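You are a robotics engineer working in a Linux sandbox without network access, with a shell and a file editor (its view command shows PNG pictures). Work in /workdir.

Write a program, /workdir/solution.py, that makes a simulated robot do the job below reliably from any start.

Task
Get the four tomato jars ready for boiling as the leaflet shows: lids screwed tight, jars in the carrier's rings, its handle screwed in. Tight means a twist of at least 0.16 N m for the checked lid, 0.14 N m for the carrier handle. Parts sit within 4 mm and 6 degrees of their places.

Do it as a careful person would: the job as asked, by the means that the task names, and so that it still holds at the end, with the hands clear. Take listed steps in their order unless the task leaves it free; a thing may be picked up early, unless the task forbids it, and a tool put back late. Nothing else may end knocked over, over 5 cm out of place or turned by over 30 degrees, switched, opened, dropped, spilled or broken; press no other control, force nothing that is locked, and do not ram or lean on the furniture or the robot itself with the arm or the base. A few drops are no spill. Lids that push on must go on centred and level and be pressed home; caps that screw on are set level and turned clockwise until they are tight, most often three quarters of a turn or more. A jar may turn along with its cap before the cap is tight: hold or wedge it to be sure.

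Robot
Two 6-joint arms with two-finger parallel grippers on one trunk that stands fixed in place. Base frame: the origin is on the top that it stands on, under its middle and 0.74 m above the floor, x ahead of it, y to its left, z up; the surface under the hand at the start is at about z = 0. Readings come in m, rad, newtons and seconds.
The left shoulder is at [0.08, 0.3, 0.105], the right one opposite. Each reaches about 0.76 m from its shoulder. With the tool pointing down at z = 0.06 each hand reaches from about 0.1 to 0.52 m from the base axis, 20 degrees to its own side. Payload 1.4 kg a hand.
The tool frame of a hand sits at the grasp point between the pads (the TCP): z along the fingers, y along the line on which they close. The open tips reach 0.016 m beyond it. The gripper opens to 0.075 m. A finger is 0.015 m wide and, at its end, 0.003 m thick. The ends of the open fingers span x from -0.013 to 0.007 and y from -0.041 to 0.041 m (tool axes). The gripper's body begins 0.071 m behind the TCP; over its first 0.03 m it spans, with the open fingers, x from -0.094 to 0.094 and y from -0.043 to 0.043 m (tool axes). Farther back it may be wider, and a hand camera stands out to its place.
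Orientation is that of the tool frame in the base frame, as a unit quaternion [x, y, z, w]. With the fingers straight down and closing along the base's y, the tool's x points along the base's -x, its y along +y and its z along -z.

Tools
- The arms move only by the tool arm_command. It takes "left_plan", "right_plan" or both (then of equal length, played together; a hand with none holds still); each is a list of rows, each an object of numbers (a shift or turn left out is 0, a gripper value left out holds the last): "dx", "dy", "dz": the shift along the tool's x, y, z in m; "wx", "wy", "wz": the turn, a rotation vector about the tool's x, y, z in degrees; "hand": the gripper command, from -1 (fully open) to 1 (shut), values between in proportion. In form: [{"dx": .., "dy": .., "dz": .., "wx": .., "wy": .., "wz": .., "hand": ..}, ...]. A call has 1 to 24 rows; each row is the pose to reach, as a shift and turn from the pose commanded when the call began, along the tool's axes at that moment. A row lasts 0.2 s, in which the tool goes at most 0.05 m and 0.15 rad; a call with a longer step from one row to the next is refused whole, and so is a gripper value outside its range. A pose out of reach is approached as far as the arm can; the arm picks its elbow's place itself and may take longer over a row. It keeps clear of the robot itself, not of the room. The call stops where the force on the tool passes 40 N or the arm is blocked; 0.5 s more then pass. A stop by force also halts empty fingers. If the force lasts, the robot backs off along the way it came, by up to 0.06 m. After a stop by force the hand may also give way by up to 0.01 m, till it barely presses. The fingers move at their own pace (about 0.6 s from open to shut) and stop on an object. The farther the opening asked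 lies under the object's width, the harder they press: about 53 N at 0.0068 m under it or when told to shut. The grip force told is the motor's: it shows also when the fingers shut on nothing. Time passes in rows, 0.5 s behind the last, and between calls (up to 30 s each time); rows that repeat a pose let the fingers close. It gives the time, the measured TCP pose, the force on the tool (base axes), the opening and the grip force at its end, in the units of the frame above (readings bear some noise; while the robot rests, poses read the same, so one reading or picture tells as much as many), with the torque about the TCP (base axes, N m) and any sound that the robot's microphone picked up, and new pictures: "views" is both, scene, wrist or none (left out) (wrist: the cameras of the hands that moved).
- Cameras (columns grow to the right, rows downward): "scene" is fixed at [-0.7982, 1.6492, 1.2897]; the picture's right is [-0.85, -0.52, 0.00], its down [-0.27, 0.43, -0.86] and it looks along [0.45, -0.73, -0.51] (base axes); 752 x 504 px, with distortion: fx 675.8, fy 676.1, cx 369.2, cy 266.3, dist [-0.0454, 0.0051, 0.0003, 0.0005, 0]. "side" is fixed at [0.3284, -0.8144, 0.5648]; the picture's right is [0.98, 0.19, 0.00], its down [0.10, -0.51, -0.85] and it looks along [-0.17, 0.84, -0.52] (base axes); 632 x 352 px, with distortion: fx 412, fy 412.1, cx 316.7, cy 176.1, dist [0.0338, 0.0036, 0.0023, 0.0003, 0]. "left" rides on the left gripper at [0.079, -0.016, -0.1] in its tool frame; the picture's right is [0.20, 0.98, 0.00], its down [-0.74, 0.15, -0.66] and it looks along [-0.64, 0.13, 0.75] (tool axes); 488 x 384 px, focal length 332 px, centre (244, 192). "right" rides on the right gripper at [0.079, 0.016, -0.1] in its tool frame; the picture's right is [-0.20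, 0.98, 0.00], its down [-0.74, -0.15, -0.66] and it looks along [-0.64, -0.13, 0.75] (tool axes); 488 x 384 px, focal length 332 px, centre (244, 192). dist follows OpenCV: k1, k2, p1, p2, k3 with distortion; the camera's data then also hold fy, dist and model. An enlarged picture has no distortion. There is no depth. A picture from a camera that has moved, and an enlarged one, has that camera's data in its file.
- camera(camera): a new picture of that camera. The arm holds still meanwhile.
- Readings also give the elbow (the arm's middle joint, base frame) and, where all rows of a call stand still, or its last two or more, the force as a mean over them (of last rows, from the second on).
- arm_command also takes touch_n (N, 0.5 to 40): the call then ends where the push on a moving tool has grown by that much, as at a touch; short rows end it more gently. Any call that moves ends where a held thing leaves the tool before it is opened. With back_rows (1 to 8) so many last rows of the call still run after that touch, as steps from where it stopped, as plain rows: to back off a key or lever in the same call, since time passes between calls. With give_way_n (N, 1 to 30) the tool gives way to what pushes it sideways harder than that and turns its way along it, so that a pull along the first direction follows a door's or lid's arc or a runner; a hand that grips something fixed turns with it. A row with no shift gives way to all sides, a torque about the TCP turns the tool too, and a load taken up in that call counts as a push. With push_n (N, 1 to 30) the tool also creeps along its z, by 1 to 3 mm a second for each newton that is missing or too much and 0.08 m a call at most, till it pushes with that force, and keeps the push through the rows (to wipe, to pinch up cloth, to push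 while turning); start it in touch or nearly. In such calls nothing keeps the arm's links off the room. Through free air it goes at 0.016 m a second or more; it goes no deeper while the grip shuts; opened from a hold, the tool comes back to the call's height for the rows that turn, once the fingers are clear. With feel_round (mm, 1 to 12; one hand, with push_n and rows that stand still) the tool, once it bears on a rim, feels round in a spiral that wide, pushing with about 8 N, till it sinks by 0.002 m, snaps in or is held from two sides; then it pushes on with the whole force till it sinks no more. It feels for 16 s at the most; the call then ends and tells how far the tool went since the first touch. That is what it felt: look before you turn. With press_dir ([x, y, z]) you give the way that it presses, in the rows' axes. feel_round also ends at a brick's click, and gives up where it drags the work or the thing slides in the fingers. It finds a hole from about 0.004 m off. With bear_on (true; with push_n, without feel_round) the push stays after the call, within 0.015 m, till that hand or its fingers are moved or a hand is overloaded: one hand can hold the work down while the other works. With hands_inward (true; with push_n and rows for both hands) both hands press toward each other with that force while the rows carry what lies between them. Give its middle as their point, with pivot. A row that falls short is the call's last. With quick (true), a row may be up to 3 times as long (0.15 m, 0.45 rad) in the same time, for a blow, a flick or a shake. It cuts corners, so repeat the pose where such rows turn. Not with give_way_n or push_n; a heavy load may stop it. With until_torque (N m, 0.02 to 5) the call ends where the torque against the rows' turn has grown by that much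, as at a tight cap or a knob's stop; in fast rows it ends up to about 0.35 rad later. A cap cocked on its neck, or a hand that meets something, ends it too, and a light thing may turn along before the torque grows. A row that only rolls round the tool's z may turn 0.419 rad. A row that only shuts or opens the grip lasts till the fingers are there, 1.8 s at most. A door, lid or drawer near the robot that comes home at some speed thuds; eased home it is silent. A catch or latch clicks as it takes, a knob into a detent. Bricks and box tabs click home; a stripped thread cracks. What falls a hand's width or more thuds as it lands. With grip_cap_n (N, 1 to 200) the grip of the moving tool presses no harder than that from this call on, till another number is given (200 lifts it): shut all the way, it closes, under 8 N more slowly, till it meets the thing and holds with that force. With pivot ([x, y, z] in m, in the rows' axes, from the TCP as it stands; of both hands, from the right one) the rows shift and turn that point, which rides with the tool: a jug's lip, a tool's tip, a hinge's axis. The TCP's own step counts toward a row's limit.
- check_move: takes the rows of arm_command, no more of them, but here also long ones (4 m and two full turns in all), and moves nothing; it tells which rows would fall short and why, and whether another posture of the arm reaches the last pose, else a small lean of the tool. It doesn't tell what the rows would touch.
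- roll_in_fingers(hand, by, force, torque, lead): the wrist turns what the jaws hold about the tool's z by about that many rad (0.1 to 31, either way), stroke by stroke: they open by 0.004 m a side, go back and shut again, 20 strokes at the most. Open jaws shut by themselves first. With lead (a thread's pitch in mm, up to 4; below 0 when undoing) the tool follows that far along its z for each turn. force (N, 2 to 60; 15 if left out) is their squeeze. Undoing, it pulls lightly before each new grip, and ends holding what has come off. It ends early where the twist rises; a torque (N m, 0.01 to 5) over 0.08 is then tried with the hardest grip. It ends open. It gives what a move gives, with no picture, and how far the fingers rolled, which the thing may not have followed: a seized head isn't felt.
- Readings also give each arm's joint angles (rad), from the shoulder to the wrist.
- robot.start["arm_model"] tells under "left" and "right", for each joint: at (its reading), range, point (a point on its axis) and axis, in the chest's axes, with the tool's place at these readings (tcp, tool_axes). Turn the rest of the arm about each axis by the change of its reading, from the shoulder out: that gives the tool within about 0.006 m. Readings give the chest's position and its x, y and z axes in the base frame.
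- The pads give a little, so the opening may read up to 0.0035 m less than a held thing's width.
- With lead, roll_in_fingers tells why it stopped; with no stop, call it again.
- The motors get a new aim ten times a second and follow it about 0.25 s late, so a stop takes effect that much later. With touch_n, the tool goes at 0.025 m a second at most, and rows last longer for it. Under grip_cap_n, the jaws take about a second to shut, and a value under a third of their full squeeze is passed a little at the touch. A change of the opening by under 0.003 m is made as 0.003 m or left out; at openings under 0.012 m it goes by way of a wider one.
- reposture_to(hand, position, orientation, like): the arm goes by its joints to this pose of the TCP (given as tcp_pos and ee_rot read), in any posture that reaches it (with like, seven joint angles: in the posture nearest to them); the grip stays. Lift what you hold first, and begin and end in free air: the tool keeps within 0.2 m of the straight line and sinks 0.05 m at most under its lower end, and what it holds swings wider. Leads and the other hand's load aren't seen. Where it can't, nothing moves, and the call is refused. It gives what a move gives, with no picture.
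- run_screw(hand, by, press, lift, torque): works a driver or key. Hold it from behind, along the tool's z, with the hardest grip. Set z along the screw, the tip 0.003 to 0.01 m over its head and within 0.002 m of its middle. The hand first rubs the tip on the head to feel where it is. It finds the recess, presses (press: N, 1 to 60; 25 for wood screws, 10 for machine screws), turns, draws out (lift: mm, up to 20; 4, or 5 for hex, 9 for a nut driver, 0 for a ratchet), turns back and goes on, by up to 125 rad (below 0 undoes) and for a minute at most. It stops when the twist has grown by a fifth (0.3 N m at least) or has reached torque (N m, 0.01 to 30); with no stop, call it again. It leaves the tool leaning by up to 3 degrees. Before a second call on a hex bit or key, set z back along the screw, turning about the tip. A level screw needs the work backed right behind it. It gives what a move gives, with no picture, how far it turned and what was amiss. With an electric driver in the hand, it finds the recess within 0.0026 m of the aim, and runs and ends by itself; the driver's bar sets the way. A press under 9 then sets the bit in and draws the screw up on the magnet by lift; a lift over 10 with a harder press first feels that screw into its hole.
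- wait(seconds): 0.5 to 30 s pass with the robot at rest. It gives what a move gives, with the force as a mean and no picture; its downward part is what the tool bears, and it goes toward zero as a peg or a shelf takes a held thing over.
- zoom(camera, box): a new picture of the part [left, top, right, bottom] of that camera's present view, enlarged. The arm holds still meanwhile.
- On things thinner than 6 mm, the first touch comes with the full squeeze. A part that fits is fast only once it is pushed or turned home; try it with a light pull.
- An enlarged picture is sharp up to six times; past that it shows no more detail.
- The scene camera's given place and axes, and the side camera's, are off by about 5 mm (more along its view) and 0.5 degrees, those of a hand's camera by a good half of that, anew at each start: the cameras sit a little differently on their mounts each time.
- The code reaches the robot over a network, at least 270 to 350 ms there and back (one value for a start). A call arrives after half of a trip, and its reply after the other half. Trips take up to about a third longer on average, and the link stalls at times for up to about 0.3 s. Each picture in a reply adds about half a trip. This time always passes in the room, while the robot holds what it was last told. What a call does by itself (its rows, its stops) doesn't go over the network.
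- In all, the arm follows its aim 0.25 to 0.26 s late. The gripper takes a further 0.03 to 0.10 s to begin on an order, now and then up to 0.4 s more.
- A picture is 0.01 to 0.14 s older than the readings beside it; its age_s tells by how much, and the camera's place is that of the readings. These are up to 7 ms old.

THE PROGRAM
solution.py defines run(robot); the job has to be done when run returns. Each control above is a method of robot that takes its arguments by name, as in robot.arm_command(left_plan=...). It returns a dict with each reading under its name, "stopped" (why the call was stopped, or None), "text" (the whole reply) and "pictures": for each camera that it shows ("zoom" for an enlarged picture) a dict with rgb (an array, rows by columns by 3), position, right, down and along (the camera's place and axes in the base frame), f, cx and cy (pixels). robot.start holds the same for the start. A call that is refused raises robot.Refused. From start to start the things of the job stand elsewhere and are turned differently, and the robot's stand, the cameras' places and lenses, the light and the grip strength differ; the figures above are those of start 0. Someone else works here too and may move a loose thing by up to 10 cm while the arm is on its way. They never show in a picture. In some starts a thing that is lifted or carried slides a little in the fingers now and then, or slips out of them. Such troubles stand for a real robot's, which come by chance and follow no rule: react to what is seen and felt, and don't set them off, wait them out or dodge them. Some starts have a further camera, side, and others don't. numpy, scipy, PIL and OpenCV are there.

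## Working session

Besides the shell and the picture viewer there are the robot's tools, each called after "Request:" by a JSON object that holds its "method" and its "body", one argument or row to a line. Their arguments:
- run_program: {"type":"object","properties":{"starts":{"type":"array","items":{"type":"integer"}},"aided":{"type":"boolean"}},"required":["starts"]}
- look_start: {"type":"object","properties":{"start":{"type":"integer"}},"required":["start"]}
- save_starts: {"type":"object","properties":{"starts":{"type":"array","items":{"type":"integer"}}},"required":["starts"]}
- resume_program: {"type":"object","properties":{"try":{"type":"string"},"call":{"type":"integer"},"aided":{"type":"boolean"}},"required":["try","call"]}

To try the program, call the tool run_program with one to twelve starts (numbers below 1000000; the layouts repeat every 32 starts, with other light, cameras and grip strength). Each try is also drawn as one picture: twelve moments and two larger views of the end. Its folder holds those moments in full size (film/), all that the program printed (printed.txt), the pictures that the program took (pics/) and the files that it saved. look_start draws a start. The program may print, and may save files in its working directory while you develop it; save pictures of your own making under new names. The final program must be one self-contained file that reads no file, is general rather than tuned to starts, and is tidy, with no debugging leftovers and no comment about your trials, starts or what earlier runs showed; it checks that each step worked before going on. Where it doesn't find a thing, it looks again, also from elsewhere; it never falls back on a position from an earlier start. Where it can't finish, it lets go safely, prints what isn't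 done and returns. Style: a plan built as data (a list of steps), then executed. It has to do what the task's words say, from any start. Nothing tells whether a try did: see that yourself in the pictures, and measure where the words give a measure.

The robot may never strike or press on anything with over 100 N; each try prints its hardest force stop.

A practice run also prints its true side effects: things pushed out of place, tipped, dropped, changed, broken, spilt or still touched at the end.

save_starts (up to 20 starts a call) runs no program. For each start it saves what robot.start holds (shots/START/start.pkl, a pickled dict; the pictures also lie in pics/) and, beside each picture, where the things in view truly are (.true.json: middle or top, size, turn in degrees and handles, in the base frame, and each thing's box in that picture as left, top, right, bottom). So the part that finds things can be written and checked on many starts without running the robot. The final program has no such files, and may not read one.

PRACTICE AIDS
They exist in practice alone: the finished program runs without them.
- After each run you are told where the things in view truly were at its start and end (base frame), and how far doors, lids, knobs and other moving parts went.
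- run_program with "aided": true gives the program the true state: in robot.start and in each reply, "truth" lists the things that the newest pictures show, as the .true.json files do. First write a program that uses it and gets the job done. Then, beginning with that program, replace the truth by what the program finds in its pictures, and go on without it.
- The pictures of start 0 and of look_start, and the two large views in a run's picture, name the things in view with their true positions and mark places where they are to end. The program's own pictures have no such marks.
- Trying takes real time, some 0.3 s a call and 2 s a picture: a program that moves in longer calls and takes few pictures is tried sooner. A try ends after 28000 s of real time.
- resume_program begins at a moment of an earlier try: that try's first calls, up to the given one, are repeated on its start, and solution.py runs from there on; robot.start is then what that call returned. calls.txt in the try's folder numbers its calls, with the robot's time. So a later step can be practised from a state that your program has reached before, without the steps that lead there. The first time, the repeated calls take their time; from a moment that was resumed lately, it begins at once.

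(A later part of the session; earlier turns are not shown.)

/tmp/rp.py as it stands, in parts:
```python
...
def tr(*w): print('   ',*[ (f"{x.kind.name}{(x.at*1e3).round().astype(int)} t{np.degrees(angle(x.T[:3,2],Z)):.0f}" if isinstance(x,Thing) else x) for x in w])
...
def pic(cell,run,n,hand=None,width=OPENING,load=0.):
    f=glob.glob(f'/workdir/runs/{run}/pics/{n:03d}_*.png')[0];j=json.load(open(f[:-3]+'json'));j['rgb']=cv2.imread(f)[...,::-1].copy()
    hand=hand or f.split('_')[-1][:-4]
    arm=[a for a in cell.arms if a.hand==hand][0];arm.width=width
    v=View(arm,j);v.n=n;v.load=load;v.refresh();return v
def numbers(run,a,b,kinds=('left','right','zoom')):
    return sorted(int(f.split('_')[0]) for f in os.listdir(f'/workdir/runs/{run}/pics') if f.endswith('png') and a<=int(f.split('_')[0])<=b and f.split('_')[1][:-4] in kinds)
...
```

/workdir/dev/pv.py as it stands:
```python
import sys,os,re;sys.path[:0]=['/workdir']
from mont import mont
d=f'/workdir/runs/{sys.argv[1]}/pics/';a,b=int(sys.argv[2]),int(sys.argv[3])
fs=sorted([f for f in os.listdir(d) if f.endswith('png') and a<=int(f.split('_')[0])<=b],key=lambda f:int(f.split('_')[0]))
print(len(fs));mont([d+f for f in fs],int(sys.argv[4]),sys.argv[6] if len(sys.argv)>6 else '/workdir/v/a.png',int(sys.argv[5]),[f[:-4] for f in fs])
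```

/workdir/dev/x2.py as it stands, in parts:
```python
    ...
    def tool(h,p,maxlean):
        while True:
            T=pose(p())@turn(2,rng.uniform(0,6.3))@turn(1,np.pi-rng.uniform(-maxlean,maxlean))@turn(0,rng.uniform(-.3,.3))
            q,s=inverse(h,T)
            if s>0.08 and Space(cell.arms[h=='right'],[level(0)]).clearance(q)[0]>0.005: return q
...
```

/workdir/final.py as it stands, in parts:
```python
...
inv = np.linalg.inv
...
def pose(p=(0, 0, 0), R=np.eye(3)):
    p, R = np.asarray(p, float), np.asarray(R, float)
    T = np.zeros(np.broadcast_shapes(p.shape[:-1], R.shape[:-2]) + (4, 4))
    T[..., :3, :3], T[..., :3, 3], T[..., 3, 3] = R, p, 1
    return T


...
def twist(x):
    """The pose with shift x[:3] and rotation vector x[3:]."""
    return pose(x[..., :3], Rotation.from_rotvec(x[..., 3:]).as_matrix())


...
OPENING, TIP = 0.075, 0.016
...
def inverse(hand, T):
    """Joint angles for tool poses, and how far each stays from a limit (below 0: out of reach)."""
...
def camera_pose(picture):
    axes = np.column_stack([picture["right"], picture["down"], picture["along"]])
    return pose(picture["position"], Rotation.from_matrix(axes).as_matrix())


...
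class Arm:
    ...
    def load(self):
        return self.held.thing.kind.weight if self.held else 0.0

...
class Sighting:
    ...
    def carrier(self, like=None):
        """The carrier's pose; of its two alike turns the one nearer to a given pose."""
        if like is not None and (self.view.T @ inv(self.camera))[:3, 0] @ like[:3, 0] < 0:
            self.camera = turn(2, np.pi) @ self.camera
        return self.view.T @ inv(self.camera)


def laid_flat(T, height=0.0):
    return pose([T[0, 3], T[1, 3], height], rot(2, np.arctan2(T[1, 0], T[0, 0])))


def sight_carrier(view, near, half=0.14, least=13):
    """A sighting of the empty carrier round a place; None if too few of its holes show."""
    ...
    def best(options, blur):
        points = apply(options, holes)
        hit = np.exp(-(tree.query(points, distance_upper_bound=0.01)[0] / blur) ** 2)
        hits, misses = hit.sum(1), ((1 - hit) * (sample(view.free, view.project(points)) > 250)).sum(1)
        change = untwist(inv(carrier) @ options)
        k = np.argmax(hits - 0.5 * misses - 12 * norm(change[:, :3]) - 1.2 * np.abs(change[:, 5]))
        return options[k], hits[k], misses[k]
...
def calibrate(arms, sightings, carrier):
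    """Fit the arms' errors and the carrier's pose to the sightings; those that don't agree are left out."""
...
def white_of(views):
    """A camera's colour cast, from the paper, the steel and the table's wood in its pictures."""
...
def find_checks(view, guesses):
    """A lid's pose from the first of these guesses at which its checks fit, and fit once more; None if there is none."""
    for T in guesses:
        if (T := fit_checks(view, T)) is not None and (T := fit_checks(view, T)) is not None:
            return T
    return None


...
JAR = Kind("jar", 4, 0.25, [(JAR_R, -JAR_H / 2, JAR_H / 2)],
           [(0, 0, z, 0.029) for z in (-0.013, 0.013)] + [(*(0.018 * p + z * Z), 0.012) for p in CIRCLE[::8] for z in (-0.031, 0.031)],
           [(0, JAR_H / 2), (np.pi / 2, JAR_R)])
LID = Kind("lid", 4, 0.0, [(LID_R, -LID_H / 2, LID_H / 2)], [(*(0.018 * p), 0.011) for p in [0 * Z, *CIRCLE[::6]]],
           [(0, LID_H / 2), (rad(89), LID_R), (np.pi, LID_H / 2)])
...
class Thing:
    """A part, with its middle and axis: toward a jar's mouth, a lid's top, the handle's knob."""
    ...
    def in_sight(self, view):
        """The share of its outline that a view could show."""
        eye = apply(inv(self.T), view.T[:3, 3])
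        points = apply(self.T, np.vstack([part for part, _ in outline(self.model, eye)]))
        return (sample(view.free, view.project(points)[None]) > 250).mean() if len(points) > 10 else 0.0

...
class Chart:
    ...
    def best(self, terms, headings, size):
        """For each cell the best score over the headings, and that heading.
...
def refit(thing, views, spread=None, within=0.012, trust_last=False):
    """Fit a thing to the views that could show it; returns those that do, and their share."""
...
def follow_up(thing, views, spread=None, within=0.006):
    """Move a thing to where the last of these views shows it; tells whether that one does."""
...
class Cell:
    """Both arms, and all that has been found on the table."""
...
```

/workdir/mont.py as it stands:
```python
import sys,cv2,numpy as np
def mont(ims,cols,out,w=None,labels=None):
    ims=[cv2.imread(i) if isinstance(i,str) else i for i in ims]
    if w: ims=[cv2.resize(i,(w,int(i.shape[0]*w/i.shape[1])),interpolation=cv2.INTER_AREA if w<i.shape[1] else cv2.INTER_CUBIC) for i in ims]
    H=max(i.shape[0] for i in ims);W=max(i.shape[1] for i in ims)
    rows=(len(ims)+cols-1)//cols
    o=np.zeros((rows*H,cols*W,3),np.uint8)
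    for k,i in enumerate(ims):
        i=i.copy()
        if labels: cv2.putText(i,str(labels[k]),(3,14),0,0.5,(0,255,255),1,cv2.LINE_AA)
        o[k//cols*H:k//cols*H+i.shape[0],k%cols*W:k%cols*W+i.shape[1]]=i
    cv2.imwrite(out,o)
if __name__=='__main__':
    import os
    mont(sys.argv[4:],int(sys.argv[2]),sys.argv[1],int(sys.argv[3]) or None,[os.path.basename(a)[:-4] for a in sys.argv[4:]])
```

```bash
cd /workdir && cat src/f_find.py; cat dev/rp.py
```

```text
from e_see import *  # DEV
# ---------------------------------------------------------------------------
# The kinds of parts, and finding them in pictures from above
# ---------------------------------------------------------------------------


class Kind:
    """Parts of one kind: how many, their weight (kg), their shape as cylinders and as spheres, and their ways to rest.

    A way to rest is the tilt of the part's axis and the height of its middle."""

    def __init__(self, name, count, weight, body, spheres, rests):
        self.name, self.count, self.weight, self.body, self.rests = name, count, weight, body, rests
        self.spheres = np.array(spheres, float)
        self.radius = max(radius for radius, _, _ in body)
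        self.half = max(high for _, _, high in body)


JAR = Kind("jar", 4, 0.25, [(JAR_R, -JAR_H / 2, JAR_H / 2)],
           [(0, 0, z, 0.029) for z in (-0.013, 0.013)] + [(*(0.018 * p + z * Z), 0.012) for p in CIRCLE[::8] for z in (-0.031, 0.031)],
           [(0, JAR_H / 2), (np.pi / 2, JAR_R)])
LID = Kind("lid", 4, 0.0, [(LID_R, -LID_H / 2, LID_H / 2)], [(*(0.018 * p), 0.011) for p in [0 * Z, *CIRCLE[::6]]],
           [(0, LID_H / 2), (rad(89), LID_R), (np.pi, LID_H / 2)])
HANDLE = Kind("handle", 1, 0.08, [(KNOB_R, HANDLE_L / 2 - KNOB_L, HANDLE_L / 2), (ROD_R, -HANDLE_L / 2, HANDLE_L / 2),
                                  (SOCKET_R, -HANDLE_L / 2, SOCKET_L - HANDLE_L / 2)],
              [(0, 0, -0.06, 0.015), (0, 0, 0.055, 0.019)] + [(0, 0, z, 0.009) for z in (-0.036, -0.014, 0.008, 0.028)],
              [(rad(88.2), (KNOB_R + SOCKET_R) / 2)])


class Thing:
    """A part, with its middle and axis: toward a jar's mouth, a lid's top, the handle's knob."""

    def __init__(self, kind, T, views=()):
        self.kind, self.T, self.views = kind, T, list(views)
        self.seat = None
        self.turned, self.down, self.tight, self.mouth_seen = 0.0, False, False, False
        self.missed_at = None

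    @property
    def at(self):
        return self.T[:3, 3]

    @property
    def upright(self):
        return self.T[2, 2] > (0.6 if self.kind is JAR else 0.8)

    @property
    def stands(self):
        """Whether it is a jar that stands flat on its bottom."""
        return self.kind is JAR and angle(self.T[:3, 2], Z) < 0.12

    @property
    def model(self):
        lying, standing = {JAR: (JAR_SIDE, JAR_TOP), LID: (LID_SIDE, LID_TOP), HANDLE: (HANDLE_SIDE, KNOB_TOP)}[self.kind]
        return standing if self.upright else lying

    def spheres(self):
        return np.column_stack([apply(self.T, self.kind.spheres[:, :3]), self.kind.spheres[:, 3]])

    def shapes(self):
        return [cylinder(self.T, *part) for part in self.kind.body]

    def gap_to(self, other):
        """The distance from its axis to another thing's surface."""
        axis = apply(self.T, np.linspace(-1, 1, 7)[:, None] * max(self.kind.half - 0.015, 0) * Z)
        return min(shape(axis).min() for shape in other.shapes())

    def in_sight(self, view):
        """The share of its outline that a view could show."""
        eye = apply(inv(self.T), view.T[:3, 3])
        points = apply(self.T, np.vstack([part for part, _ in outline(self.model, eye)]))
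        return (sample(view.free, view.project(points)[None]) > 250).mean() if len(points) > 10 else 0.0

    def looks_right(self, view):
        """Whether its middle (the handle's knob) has the right colour in a view; an overturned lid is known by its inside."""
        radius, low, high, _ = self.model[0]
        eye = apply(inv(self.T), view.T[:3, 3])
        face = frame((low + high) / 2 * Z, eye if low < high else Z)
        tones = Tones(view, view.project(apply(self.T @ face, radius * CIRCLE * np.array([0.2, 0.45, 0.7])[:, None, None])))
        if tones.free.mean() < 0.3:
            return False
        red, least_red = tones.red[tones.free].mean(), np.percentile(tones.red[tones.free], 15)
        darkness = np.median(tones.dark[tones.free])
        if self.kind is HANDLE:
            return red < 0.05 and darkness > 0.45
        if self.kind is JAR and self.upright:
            return least_red > 0.12 and red > 0.17
        if self.kind is JAR:
            return red > (0.025 if darkness > 0.5 else 0.045) and darkness > -0.15
        if self.upright:
            return plain(tones)[tones.free].mean() > 0.7 and least_red < 0.1 and (red > 0.025 or darkness < -0.1)
        return eye[2] < 0 and gold(tones)[tones.free].mean() > 0.6


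CELL = 0.003
CORNER = np.array([-0.06, -0.63])


class Chart:
    """The table from above at one height, merged from several views."""

    def __init__(self, views, height):
        x, y = np.meshgrid(CORNER[0] + CELL * np.arange(230), CORNER[1] + CELL * np.arange(440))
        self.points = np.stack([x, y, np.full_like(x, height)], -1)
        sums = np.zeros((7,) + x.shape, np.float32)
        for view in views:
            tones = Tones(view, view.project(self.points))
            way = view.T[:3, 3] - self.points
            weight = tones.free * way[..., 2] ** 2 / norm(way) ** 4
            for total, value in zip(sums, [plain(tones), ramp(tones.red, 0.02, 0.1), ramp(tones.red, 0.12, 0.25),
                                           ramp(tones.dark, 0.5, 1.1), gold(tones), paler(tones), 1]):
                total += weight * value
        self.plain, self.reddish, self.red, self.dark, self.gold, self.paler = sums[:-1] / (sums[-1] + 0.05)

    def best(self, terms, headings, size):
        """For each cell the best score over the headings, and that heading.

        A term is a layer, a factor and a test of points in a template's frame; it adds the layer's mean there."""
        local = chart((0, 0), (size // CELL + 0.5) * CELL, CELL, 0.0) + [CELL / 2, CELL / 2, 0]
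        score, heading = np.full(self.plain.shape, -9.0), np.zeros(self.plain.shape)
        for a in headings:
            x, y, _ = np.moveaxis(local @ rot(2, a), -1, 0)
            total = 0
            for layer, factor, test in terms:
                kernel = test(x, y).astype(np.float32)
                total = total + cv2.filter2D(layer, -1, factor * kernel / kernel.sum(), borderType=cv2.BORDER_CONSTANT)
            heading[total > score] = a
            score = np.maximum(score, total)
        return score, heading

    def search(self, terms, headings, size, least, apart, allowed=True, most=8):
        """Level poses of the best matches."""
        score, heading = self.best(terms, headings, size)
        cells = list(zip(*peaks(score * allowed, int(apart / CELL) * 2 + 1, least)))[:most]
        return [pose(self.points[cell], rot(2, heading[cell])) for cell in cells]


def within_disc(inner, outer, at=0.0):
    return lambda x, y: (np.hypot(x - at, y) >= inner) & (np.hypot(x - at, y) < outer)


def within_box(half_x, half_y, at=0.0, band=None):
    def test(x, y):
        beyond = np.maximum(np.abs(x - at) - half_x, np.abs(y) - half_y)
        return beyond < 0 if band is None else (beyond > 0.002) & (beyond < band)
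    return test


def find_leaflet(views):
    """The middle of the leaflet's front foot edge."""
    table = Chart(views, 0.0)
    paper = table.plain * (1 - table.dark)
    terms = [(paper, 1, within_box(0.009, 0.21, 0.009)), (paper, -0.7, within_box(0.006, 0.21, -0.006)),
             (paper, -0.3, lambda x, y: (np.abs(x - 0.006) < 0.009) & (np.abs(np.abs(y) - 0.225) < 0.015))]
    found = table.search(terms, rad(np.arange(-8, 9, 1)), 0.245, 0.35, 0.1, table.points[..., 0] > 0.35)
    return found[0] if found else None


def find_boards(views):
    """The boards' edges are paler inside than outside."""
    table = Chart(views, BOARD_H)
    terms = [(table.paler, factor, within_box(*(BOARD_HALF - inward), band=0.007)) for factor, inward in ((0.5, 0.008), (-0.5, 0.001))]
    return [laid_flat(T) for T in table.search(terms, rad(np.arange(-90, 90, 1.5)), 0.19, 0.42, 0.1, most=2)]


def find_trivet(views):
    table = Chart(views, TRIVET_H)
    iron = table.plain * ramp(table.dark, 0, 0.3)
    terms = [(iron, 1, within_box(0.02, TRIVET_HALF, 0.02)), (iron, -0.6, within_box(0.007, TRIVET_HALF, -0.007)),
             (iron, -0.4, lambda x, y: (np.abs(x - 0.02) < 0.02) & (np.abs(np.abs(y) - TRIVET_HALF - 0.007) < 0.007))]
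    found = table.search(terms, [0], 0.1, 0.45, 0.1, table.points[..., 0] > 0.35, most=1)
    return [laid_flat(T) for T in found]


def find_full_carrier(views, like):
    """The carrier's pose by the tops of its four jars, turned much like before; None if they don't show."""
    tops = Chart(views, 0.087)
    layer = ramp(cv2.blur(tops.reddish, (5, 5)), 0, 0.3)
    terms = [(layer, factor, lambda x, y, test=test: test(np.abs(x) - RINGS[0, 0], np.abs(y) - RINGS[0, 1]))
             for factor, test in ((1, within_disc(0, 0.02)), (-0.7, within_disc(0.033, 0.04)))]
    headings = np.arctan2(like[1, 0], like[0, 0]) + rad(np.arange(-24, 25, 3))
    found = tops.search(terms, headings, 0.09, 0.45, 0.1, norm(tops.points - like[:3, 3]) < 0.18, 1)
    return laid_flat(found[0]) if found else None


def candidates(views, allowed):
    """Things that the views may show, where a test of points allows them."""
    low, high = Chart(views, 0.022), Chart(views, 0.083)
    area = allowed(low.points)
    terms = [(high.red, 1, within_disc(0, 0.017)), (high.red, -0.5, within_disc(0.027, 0.036))]
    found = [Thing(JAR, pose([*T[:2, 3], 0.047])) for T in high.search(terms, [0], 0.04, 0.35, 0.025, area)]

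    body = low.reddish * np.maximum(low.plain, 0.3)
    terms = [(body, 1, within_box(0.032, 0.02)), (body, -0.8, within_box(0.039, 0.027, band=0.012))]
    found += [Thing(JAR, frame([*T[:2, 3], 0.03], T[:3, 0]))
              for T in low.search(terms, rad(np.arange(0, 180, 10)), 0.07, 0.35, 0.035, area, 10)]

    face = low.plain * (1 - low.dark) * (0.6 + 0.4 * ramp(cv2.blur(low.reddish, (5, 5)), 0, 0.3))
    terms = [(face, 1, within_disc(0, 0.021)), (face, -0.8, within_disc(0.029, 0.038))]
    found += [Thing(LID, pose([*T[:2, 3], 0.014])) for T in low.search(terms, [0], 0.04, 0.25, 0.03, area, 12)]

    # An overturned lid is as golden as the floor beyond the table's edge.
    floor = ndimage.maximum_filter(ndimage.uniform_filter(low.gold, 51, mode="nearest"), 21)
    off_floor = area & (floor < 0.3) & (norm(low.points) < 0.72)
    terms = [(low.gold, 1, within_disc(0, 0.021)), (low.gold, -1, within_disc(0.033, 0.04))]
    found += [Thing(LID, frame([*T[:2, 3], 0.012], -Z)) for T in low.search(terms, [0], 0.045, 0.3, 0.03, off_floor, 4)]
    terms = [(low.gold, 1, within_box(0.008, 0.022)), (low.gold, -1, within_box(0.018, 0.03, band=0.012))]
    found += [Thing(LID, frame([*T[:2, 3], 0.03], side * T[:3, 0]))
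              for T in low.search(terms, rad(np.arange(0, 180, 10)), 0.06, 0.3, 0.03, off_floor, 4) for side in (1, -1)]

    steel = low.plain * (1 - low.reddish)
    terms = [(steel * low.dark, 0.5, within_disc(0, 0.011, 0.056)), (steel * low.dark, -0.5, within_disc(0.021, 0.028, 0.056)),
             (steel, 0.5, within_box(0.052, 0.003, -0.012)), (steel, -0.5, within_box(0.04, 0.008, -0.005, 0.008)),
             (steel, 0.15, within_disc(0, 0.009, -0.06))]
    return found + [Thing(HANDLE, frame([*T[:2, 3], 0.02], T[:3, 0]))
                    for T in low.search(terms, rad(np.arange(0, 360, 5)), 0.09, 0.2, 0.03, area, 4)]


def refit(thing, views, spread=None, within=0.012, trust_last=False):
    """Fit a thing to the views that could show it; returns those that do, and their share."""
    if spread is None:
        spread = [0.015, 0.006] + ([0.005, 0.005] if thing.stands else [0.25, 0.25])
    sight = [thing.in_sight(view) for view in views]
    views = [view for view, share in zip(views, sight) if share > 0.35]
    thing.T, counts = fit_outline(thing.model, thing.T, views, spread, within, trust_last)
    shares = counts[:, 0] / np.maximum(counts[:, 1], 1)
    good = [(view, share) for view, share in zip(views, shares)
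            if share > (0.5 if thing.upright and thing.kind is not HANDLE else 0.3) and thing.looks_right(view)]
    return [view for view, _ in good], sum(share for _, share in good) / (len(views) + 0.5)


def follow_up(thing, views, spread=None, within=0.006):
    """Move a thing to where the last of these views shows it; tells whether that one does."""
    guess = Thing(thing.kind, thing.T)
    shown = views[-1] in refit(guess, views, spread, within, True)[0]
    if shown:
        thing.T = guess.T
    return shown
"""views from a run's saved pictures, with the calibration of a dev run on the same start"""
import sys,json,os,glob;sys.path[:0]=['/workdir','/workdir/src','/workdir/dev']
import devrun
from devrun import *
from mont import mont
def tr(*w): print('   ',*[ (f"{x.kind.name}{(x.at*1e3).round().astype(int)} t{np.degrees(angle(x.T[:3,2],Z)):.0f}" if isinstance(x,Thing) else x) for x in w])
for m in (g_cell,h_plan,i_skill,j_main): m.trace=tr
def state(run,t):
    f=min(glob.glob(f'/workdir/runs/{run}/state_*.pkl'),key=lambda f:abs(float(f.split('state_')[1][:-4])-t));print(f)
    return U(open(f,'rb')).load()[0]
def pic(cell,run,n,hand=None,width=OPENING,load=0.):
    f=glob.glob(f'/workdir/runs/{run}/pics/{n:03d}_*.png')[0];j=json.load(open(f[:-3]+'json'));j['rgb']=cv2.imread(f)[...,::-1].copy()
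    hand=hand or f.split('_')[-1][:-4]
    arm=[a for a in cell.arms if a.hand==hand][0];arm.width=width
    v=View(arm,j);v.n=n;v.load=load;v.refresh();return v
def numbers(run,a,b,kinds=('left','right','zoom')):
    return sorted(int(f.split('_')[0]) for f in os.listdir(f'/workdir/runs/{run}/pics') if f.endswith('png') and a<=int(f.split('_')[0])<=b and f.split('_')[1][:-4] in kinds)
class A_: pass
def logged(d):
    v=View.__new__(View);v.__dict__.update(d);v.arm=A_();v.arm.white=d['white'];v.arm.hand=d['hand'];v.rgb=cv2.imdecode(d['jpg'],1);v.free=cv2.imdecode(d['free'],0);return v
```

```bash
cd /workdir && ls runs/054_start128031/pics | grep png | sort -n | awk -F_ '$1>640 && $1<960' | tr '\n' ' '
```

```text
648_zoom.png 650_zoom.png 691_zoom.png 693_zoom.png 695_zoom.png 697_zoom.png 699_zoom.png 701_zoom.png 704_zoom.png 706_zoom.png 714_right.png 724_right.png 733_right.png 742_right.png 751_right.png 762_right.png 774_right.png 778_zoom.png 780_zoom.png 785_left.png 787_left.png 790_left.png 792_left.png 794_left.png 796_left.png 798_left.png 800_left.png 802_left.png 804_left.png 806_left.png 809_right.png 811_right.png 815_right.png 817_right.png 819_right.png 821_right.png 823_right.png 825_right.png 827_right.png 829_right.png 831_right.png 833_zoom.png 835_zoom.png 838_left.png 840_left.png 843_left.png 845_left.png 847_left.png 849_left.png 851_left.png 853_left.png 855_left.png 857_left.png 860_left.png 863_right.png 865_right.png 868_right.png 870_right.png 872_right.png 874_right.png 876_right.png 878_right.png 880_right.png 882_right.png 884_right.png 886_zoom.png 888_zoom.png 891_left.png 894_left.png 896_left.png 898_left.png 900_left.png 903_left.png 905_left.png 907_left.png 909_left.png 912_right.png 914_right.png 917_right.png 919_right.png 921_right.png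 923_right.png 925_right.png 927_right.png 929_right.png 931_right.png 933_zoom.png 935_zoom.png 938_left.png 940_left.png 943_left.png 945_left.png 947_left.png 949_left.png 952_left.png 954_left.png 956_left.png 958_left.png 
```

```bash
cd /workdir && python3 dev/pv.py 054_start128031 695 780 4 480
```

```text
15
```

View /workdir/v/a.png

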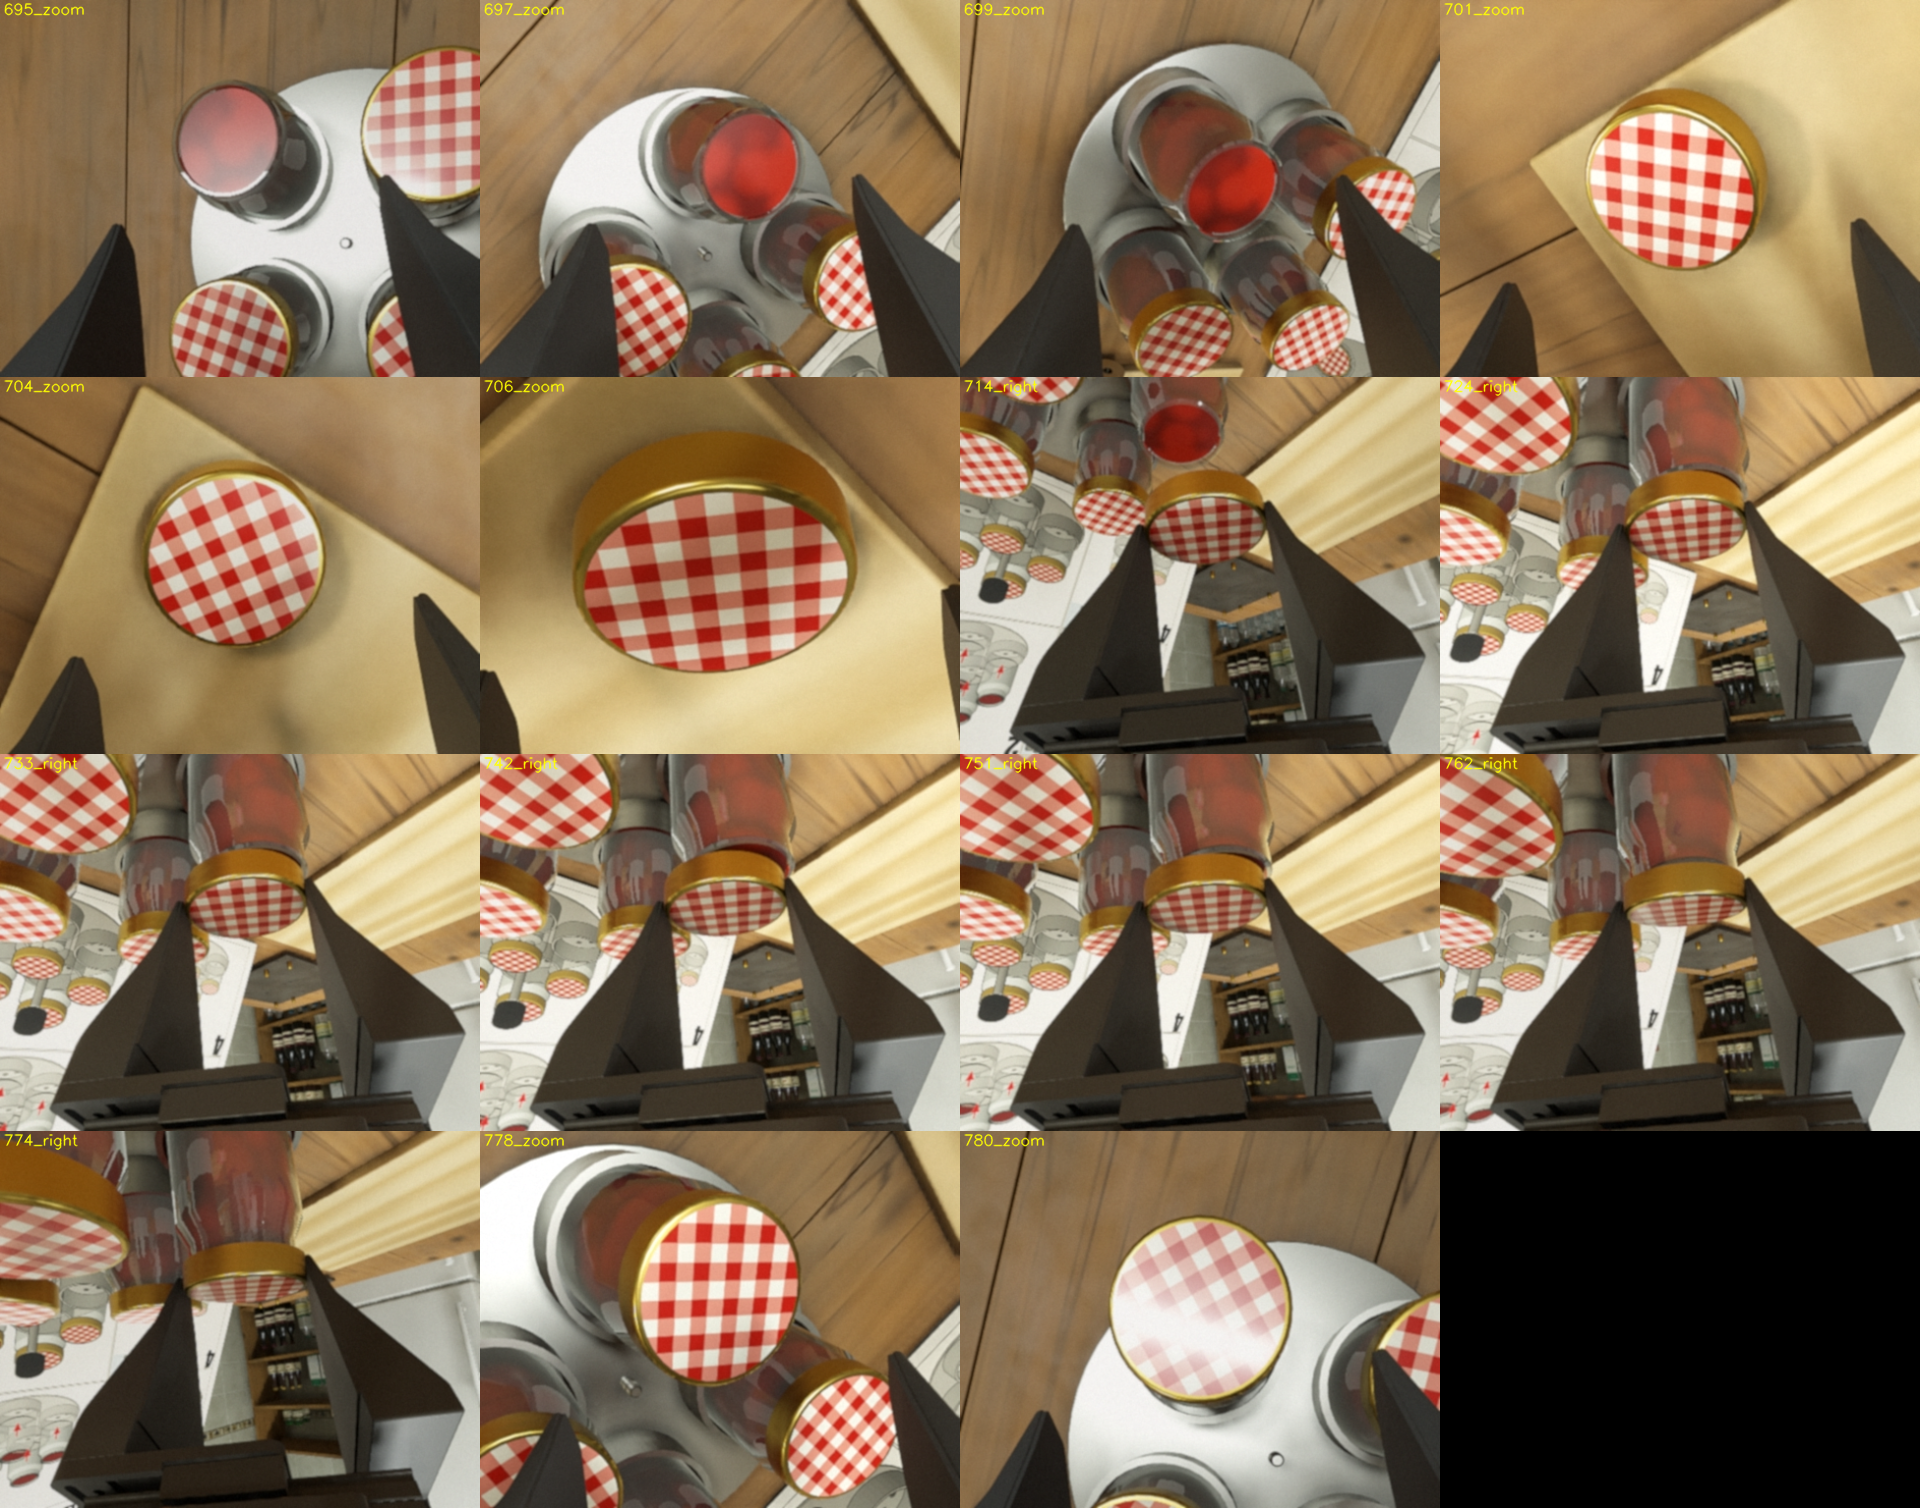

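Request:
{"method": "save_starts", "body": {
  "starts": [128031,128008,128002]
}}

```text
shots/128031: start.pkl, pics/000_scene.true.json, pics/000_right.true.json, pics/000_left.true.json, pics/000_side.true.json
shots/128008: start.pkl, pics/000_scene.true.json, pics/000_right.true.json, pics/000_left.true.json, pics/000_side.true.json
shots/128002: start.pkl, pics/000_scene.true.json, pics/000_right.true.json, pics/000_left.true.json, pics/000_side.true.json
```

```bash
cd /workdir && cat src/d_calib.py; cat runs/054_start128031/pics/695_zoom.json; ls runs/054_start128031/pics | grep png | sort -n | awk -F_ '$1<700' | tr '\n' ' '
```

```text
from c_arm import *  # DEV
# ---------------------------------------------------------------------------
# The carrier's drain holes: they place the carrier and calibrate the arms
# ---------------------------------------------------------------------------


def sample(image, pixels, border=0):
    """The picture's values at a 2-d array of pixel positions."""
    pixels = np.clip(pixels, -9, 9999).astype(np.float32)
    return cv2.remap(image, pixels[..., 0], pixels[..., 1], cv2.INTER_LINEAR, borderValue=(border,) * 4)


def chart(centre, half, cell, height):
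    """The points of a level square, as rows (y) of columns (x)."""
    x, y = np.meshgrid(np.arange(-half, half, cell) + centre[0], np.arange(-half, half, cell) + centre[1])
    return np.stack([x, y, np.full_like(x, height)], -1)


def peaks(score, size, least):
    """Rows and columns of the local maxima, the strongest first."""
    top = (score >= cv2.dilate(score, np.ones((size, size), np.uint8))) & (score > least)
    rows, columns = np.nonzero(top)
    order = np.argsort(-score[rows, columns])
    return rows[order], columns[order]


def dark_spots(view, centre, half):
    """Pixels of hole-sized dark spots on a grey ground."""
    cell = 0.0006
    points = chart(centre, half, cell, PLATE_H)
    pixels = view.project(points)
    flat = sample(view.rgb.astype(np.float32), pixels)
    seen = cv2.erode(sample(view.free, pixels), np.ones((11, 11))) > 250
    light = np.log(flat.mean(-1) + 10)
    soft = cv2.GaussianBlur(light, (0, 0), 1.3)
    around = [np.roll(soft, (round(8.5 * np.sin(a)), round(8.5 * np.cos(a))), (0, 1)) for a in np.arange(12) * np.pi / 6]
    contrast = np.min(around, 0) - cv2.GaussianBlur(light, (0, 0), 2.2)
    ground = cv2.GaussianBlur(flat, (0, 0), 6)
    grey = (ground[..., 0] - ground[..., 2]) < 0.33 * ground[..., 0]
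    spots = []
    for row, column in list(zip(*peaks(contrast * (seen & grey), 11, 0.1)))[:80]:
        near = np.s_[row - 8:row + 9, column - 8:column + 9]
        if soft[near].shape == (17, 17):
            depth = np.clip((soft[row, column] + contrast[row, column] - soft[near]) / contrast[row, column] - 0.25, 0, 0.5)
            depth *= norm(np.moveaxis(np.mgrid[-8:9, -8:9], 0, -1)) < 8.3
            if depth.sum() > 15:
                spots.append((points[near] * depth[..., None]).sum((0, 1)) / depth.sum())
    return view.project(np.reshape(spots, (-1, 3)))


class Sighting:
    """The camera's pose in the carrier's frame, as the holes in one picture give it."""

    def __init__(self, view, camera, weight, holes):
        self.view, self.camera, self.weight, self.holes = view, camera, weight, holes

    def carrier(self, like=None):
        """The carrier's pose; of its two alike turns the one nearer to a given pose."""
        if like is not None and (self.view.T @ inv(self.camera))[:3, 0] @ like[:3, 0] < 0:
            self.camera = turn(2, np.pi) @ self.camera
        return self.view.T @ inv(self.camera)


def laid_flat(T, height=0.0):
    return pose([T[0, 3], T[1, 3], height], rot(2, np.arctan2(T[1, 0], T[0, 0])))


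def sight_carrier(view, near, half=0.14, least=13):
    """A sighting of the empty carrier round a place; None if too few of its holes show."""
    spots = dark_spots(view, near, half)
    if len(spots) < least:
        return None
    flat = view.on_level(spots, PLATE_H)
    flat_tree, pixel_tree = cKDTree(flat), cKDTree(spots)
    guesses = []
    for yaw in rad(np.arange(0, 180, 4)):
        model = HOLES @ rot(2, yaw).T
        middles = (flat[:, None] - model[::7]).reshape(-1, 3)
        votes = np.exp(-(flat_tree.query(middles[:, None] + model, distance_upper_bound=0.012)[0] / 0.005) ** 2).sum(1)
        guesses += [(votes[k], pose(middles[k], rot(2, yaw))) for k in np.argsort(-votes)[:3]]
    scale = view.f / norm(view.T[:3, 3] - flat.mean(0))
    best = None
    for _, guess in sorted(guesses, key=lambda g: -g[0])[:10]:
        camera, shift = inv(guess) @ view.T, np.zeros(6)
        for tolerance in (0.007, 0.004, 0.002, 0.001):
            gap, match = pixel_tree.query(view.project(HOLES, camera @ twist(shift)))
            used = gap < max(tolerance * scale, 1.0)
            if used.sum() < 0.6 * least:
                break

            def misfit(x):
                pixels = view.project(HOLES[used], camera @ twist(x)) - spots[match[used]]
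                return np.r_[pixels.ravel() / np.hypot(0.25, 0.00012 * scale), x / 0.1]
            fit = least_squares(misfit, shift, method="lm")
            shift = fit.x
        else:
            rings = len(set(np.nonzero(used)[0] // 7))
            score = used.sum() - 0.1 * fit.cost
            if used.sum() >= least and rings >= 3 and (best is None or score > best[0]):
                best = score, camera @ twist(shift), fit.jac, used
    if best is None:
        return None
    _, camera, jacobian, used = best
    doubt = inv(jacobian.T @ jacobian) + np.diag(np.r_[np.full(3, 0.0004), np.full(3, rad(0.1))] ** 2)
    sighting = Sighting(view, camera, np.linalg.cholesky(inv(doubt)).T, used)
    return sighting if angle(sighting.carrier()[:3, 2], Z) < rad(12) else None


def track_carrier(view, carrier, rings):
    """The carrier's likeliest pose after a shift; how many holes of these empty rings show there, and how many fail to."""
    spots = view.on_level(dark_spots(view, carrier[:3, 3], 0.2), PLATE_H)
    tree, holes = cKDTree(np.r_[spots, [Z]]), (rings[:, None] + RING_HOLES).reshape(-1, 3)

    def best(options, blur):
        points = apply(options, holes)
        hit = np.exp(-(tree.query(points, distance_upper_bound=0.01)[0] / blur) ** 2)
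        hits, misses = hit.sum(1), ((1 - hit) * (sample(view.free, view.project(points)) > 250)).sum(1)
        change = untwist(inv(carrier) @ options)
        k = np.argmax(hits - 0.5 * misses - 12 * norm(change[:, :3]) - 1.2 * np.abs(change[:, 5]))
        return options[k], hits[k], misses[k]
    turned = pose(R=carrier[:3, :3]) @ turn(2, rad(np.arange(-24, 25, 4)))
    options = pose(spots * [1, 1, 0])[:, None, None] @ turned[:, None] @ pose(-rings)
    found = best(np.r_[[carrier], options.reshape(-1, 4, 4)], 0.005)
    for step in (0.001, 0.0003):
        x, y, arc = grid(*[step * np.arange(-5, 6)] * 3)
        found = best(found[0] @ pose(np.column_stack([x, y, 0 * x]), rot(2, arc / 0.06)), 2 * step + 0.0013)
    return found


def calibrate(arms, sightings, carrier):
    """Fit the arms' errors and the carrier's pose to the sightings; those that don't agree are left out."""
    n = len(ERROR_MEAN)
    for sighting in sightings:
        sighting.carrier(carrier)
    sightings = sorted(sightings, key=lambda s: arms.index(s.view.arm))

    def misfit(x):
        C = carrier @ twist(np.r_[x[0], x[1], 0, 0, 0, x[2]])
        parts, priors = [], [x[3:]]
        for arm, z in zip(arms, x[3:].reshape(-1, n)):
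            errors = ERROR_MEAN + ERROR_SPREAD * z
            group = [s for s in sightings if s.view.arm is arm]
            tools = arm.true_pose(np.array([HOME] + [s.view.q for s in group]), 0.0, errors)
            priors.append((tools[0] - forward(arm.hand, HOME))[:3, 3] / 0.002)
            if group:
                off = untwist(inv(C @ np.array([s.camera for s in group])) @ tools[1:] @ arm.given_mount @ twist(errors[12:18]))
                off = np.einsum("nij,nj->ni", np.array([s.weight for s in group]), off)
                parts.append((off / (1 + (norm(off)[:, None] / 6) ** 2) ** 0.25).ravel())
        return np.concatenate(parts + priors)
    x = np.r_[np.zeros(3), *[(arm.errors - ERROR_MEAN) / ERROR_SPREAD for arm in arms]]
    while sightings:
        x = least_squares(misfit, x, method="lm", ftol=1e-4).x
        worst = norm(misfit(x)[:6 * len(sightings)].reshape(-1, 6))
        if worst.max() < 6:
            break
        del sightings[worst.argmax()]
    for arm, z in zip(arms, x[3:].reshape(-1, n)):
        arm.errors = ERROR_MEAN + ERROR_SPREAD * z
    for sighting in sightings:
        sighting.view.refresh()
    return carrier @ twist(np.r_[x[0], x[1], 0, 0, 0, x[2]]), sightings
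{"position": [0.4181, 0.0197, 0.2674], "right": [0.9293, 0.05, -0.3659], "down": [0.0799, -0.9945, 0.0669], "along": [-0.3606, -0.0914, -0.9282], "f": 490.9, "cx": 247.0, "cy": 283.9, "age_s": 0.036}000_left.png 000_right.png 000_scene.png 000_side.png 006_left.png 009_left.png 013_left.png 016_left.png 018_left.png 021_left.png 023_left.png 026_left.png 028_left.png 031_left.png 033_left.png 037_right.png 040_right.png 044_right.png 047_right.png 049_right.png 052_right.png 054_right.png 057_right.png 059_right.png 062_right.png 064_right.png 067_zoom.png 069_zoom.png 072_zoom.png 074_zoom.png 077_zoom.png 079_zoom.png 082_zoom.png 084_zoom.png 089_zoom.png 092_zoom.png 094_zoom.png 097_zoom.png 101_zoom.png 103_zoom.png 105_zoom.png 108_zoom.png 112_zoom.png 114_zoom.png 117_zoom.png 119_zoom.png 123_zoom.png 125_zoom.png 129_zoom.png 131_zoom.png 133_zoom.png 136_left.png 140_zoom.png 142_zoom.png 146_zoom.png 155_right.png 169_zoom.png 172_zoom.png 174_zoom.png 176_zoom.png 183_left.png 185_left.png 189_right.png 194_left.png 204_left.png 208_zoom.png 210_zoom.png 212_left.png 214_zoom.png 217_zoom.png 220_zoom.png 226_left.png 227_left.png 236_left.png 240_zoom.png 242_zoom.png 245_left.png 247_zoom.png 249_zoom.png 251_zoom.png 258_left.png 260_left.png 269_left.png 274_zoom.png 276_zoom.png 278_left.png 280_zoom.png 282_zoom.png 285_zoom.png 293_left.png 294_left.png 304_left.png 308_zoom.png 310_zoom.png 312_zoom.png 314_zoom.png 319_zoom.png 321_zoom.png 325_zoom.png 336_left.png 344_left.png 348_zoom.png 350_zoom.png 355_zoom.png 357_zoom.png 359_zoom.png 361_zoom.png 363_zoom.png 365_zoom.png 367_zoom.png 369_zoom.png 371_zoom.png 373_zoom.png 375_zoom.png 378_zoom.png 408_zoom.png 410_zoom.png 452_zoom.png 454_zoom.png 456_zoom.png 459_zoom.png 461_zoom.png 463_zoom.png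 465_zoom.png 467_zoom.png 469_zoom.png 471_zoom.png 473_zoom.png 475_zoom.png 477_zoom.png 480_zoom.png 482_zoom.png 487_zoom.png 496_left.png 504_left.png 508_zoom.png 511_zoom.png 513_zoom.png 515_zoom.png 540_zoom.png 542_zoom.png 572_zoom.png 574_zoom.png 576_zoom.png 578_zoom.png 580_zoom.png 582_zoom.png 584_zoom.png 586_zoom.png 596_right.png 607_right.png 611_zoom.png 613_zoom.png 615_zoom.png 617_zoom.png 648_zoom.png 650_zoom.png 691_zoom.png 693_zoom.png 695_zoom.png 697_zoom.png 699_zoom.png 
```

```bash
cd /workdir && cat >> dev/rp.py <<'E'

class R_: pass
def auto(cell,run,n,width=OPENING):
    f=glob.glob(f'/workdir/runs/{run}/pics/{n:03d}_*.png')[0]
    if 'zoom' not in f: return pic(cell,run,n,width=width)
    j=json.load(open(f[:-3]+'json'));best=[]
    for a in cell.arms:
        q,slack=inverse(a.hand,camera_pose(j)@inv(a.given_mount))
        if slack>-0.02:
            v=pic(cell,run,n,a.hand,width);m=cv2.erode((v.free==0).astype(np.uint8),np.ones((9,9)))>0
            g=v.rgb.mean(-1)
            best.append((np.percentile(g[m],80) if m.sum()>200 else 90,v))
    return min(best,key=lambda b:b[0])[1]
def offline(run):
    """the cell, calibrated from the saved pictures of an unaided run"""
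    import pickle
    cache=f'/workdir/dev/off_{run}.pkl'
    r=R_();r.start=pickle.load(open(f'/workdir/shots/{run.split("start")[1]}/start.pkl','rb'));cell=Cell(r)
    if os.path.exists(cache):
        e,w,cell.carrier=pickle.load(open(cache,'rb'))
        for a,x,y in zip(cell.arms,e,w): a.errors,a.white=x,y
        return cell
    z=numbers(run,1,400,('zoom',))[:16]
    views=[pic(cell,run,n) for n in numbers(run,1,z[0],('left','right'))]
    s=list(filter(None,(sight_carrier(v,[0.3,0],0.28) for v in views if v.q[0]>0)))
    cell.carrier,s=calibrate(cell.arms,s,laid_flat(max(s,key=lambda s:s.holes.sum()).carrier()))
    t=list(filter(None,[sight_carrier(pic(cell,run,n,'right' if k<8 else 'left'),cell.carrier[:3,3]) for k,n in enumerate(z)]))
    cell.carrier,ag=calibrate(cell.arms,s+t,cell.carrier);print(len(s),len(t),len(ag),cell.carrier[:3,3])
    for a in cell.arms: a.white=white_of([v for v in views if v.arm is a])
    pickle.dump(([a.errors for a in cell.arms],[a.white for a in cell.arms],cell.carrier),open(cache,'wb'))
    return cell
E
cat > dev/y13.py <<'E'
from rp import *
run='054_start128031';cell=offline(run)
V={n:auto(cell,run,n) for n in (691,693,695,697,699,778,780,833,835)}
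print({n:v.arm.hand for n,v in V.items()})
for ns in ([695,697],[695,697,699],[697,699],[695],[697],[699]):
    g=Thing(JAR,pose([.335,.061,.05]));good,s=refit(g,[V[n] for n in ns]);tr(ns,g,[v.n for v in good],s,(g.at*1e3).round(1))
for ns in ([778,780],[778],[780]):
    g=Thing(LID,pose([.335,.061,.091]));good,s=refit(g,[V[n] for n in ns]);tr(ns,g,[v.n for v in good],s,(g.at*1e3).round(1))
    for n in ns:
        T=find_checks(V[n],[g.T]); tr('checks',n,T is not None and Thing(LID,T))
for n in (714,724,733,742,751,762,774):
    v=pic(cell,run,n,width=0.054)
    T=None
    for t in (0,0.2,-0.2):
        g=pose(v.tool[:3,3]+[0,0,-0.003])@twist(np.r_[0,0,0,t*v.tool[:3,1]])
        T=find_checks(v,[g])
        if T is not None: break
    tr(n,(v.tool[:3,3]*1e3).round(1),v.tool[:3,2].round(2),T is not None and Thing(LID,T),T is not None and (T[:3,3]*1e3).round(1),T is not None and T[:3,2].round(2))
    if n==714:
        g=Thing(JAR,pose([.335,.061,.05]));print(g.in_sight(v),follow_up(g,[v],[0.003, 0.0005, 0.002, 0.002]),g.at)
E
cd dev && python3 y13.py; cd ..; python3 dev/pv.py 054_start128031 831 836 3 480
```

```text
4 12 16 [0.4 0.  0. ]
{691: 'right', 693: 'right', 695: 'right', 697: 'right', 699: 'right', 778: 'right', 780: 'right', 833: 'right', 835: 'right'}
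    [695, 697] jar[333  62  49] t0 [697] 0.21739130434782608 [332.7  61.7  48.7]
    [695, 697, 699] jar[331  61  50] t0 [697, 699] 0.4398644833427442 [331.1  60.9  50.4]
    [697, 699] jar[330  60  51] t0 [697, 699] 0.633201581027668 [330.2  60.3  51.4]
    [695] jar[338  60  57] t0 [] 0.0 [337.9  59.5  56.7]
    [697] jar[330  59  53] t0 [697] 0.4492753623188406 [330.1  59.5  53.4]
    [699] jar[329  61  53] t0 [699] 0.6212121212121212 [328.8  61.1  52.5]
    [778, 780] lid[333  61  87] t2 [778, 780] 0.8 [333.2  61.2  86.8]
    checks 778 lid[328  61  91] t0
    checks 780 lid[336  59  93] t2
    [778] lid[329  61  90] t1 [778] 0.6666666666666666 [329.   61.   89.8]
    checks 778 lid[328  61  91] t0
    [780] lid[336  59  92] t6 [780] 0.6666666666666666 [336.   59.3  91.7]
    checks 780 lid[336  59  93] t2
    714 [323.9  54.7 166.1] [ 0.2  0.3 -0.9] lid[328  59 153] t1 [327.8  59.4 152.8] [ 0. -0.  1.]
1.0 True [0.3 0.1 0. ]
    724 [333.   53.7 109.6] [ 0.2  0.3 -0.9] lid[337  58  96] t1 [336.9  58.4  96.4] [0. 0. 1.]
    733 [331.8  54.6 109.2] [ 0.2  0.3 -0.9] lid[336  60  96] t1 [335.9  59.5  96.2] [0. 0. 1.]
    742 [336.8  54.3 108.3] [ 0.2  0.3 -0.9] lid[341  59  96] t2 [341.1  59.5  95.7] [0. 0. 1.]
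    751 [333.1  52.2 107.9] [ 0.3  0.4 -0.9] lid[338  58  96] t2 [337.8  57.9  95.8] [0. 0. 1.]
    762 [329.4  54.  104.8] [ 0.3  0.4 -0.9] False False False
    774 [329.8  51.7 100.5] [ 0.4  0.5 -0.8] False False False
3
```

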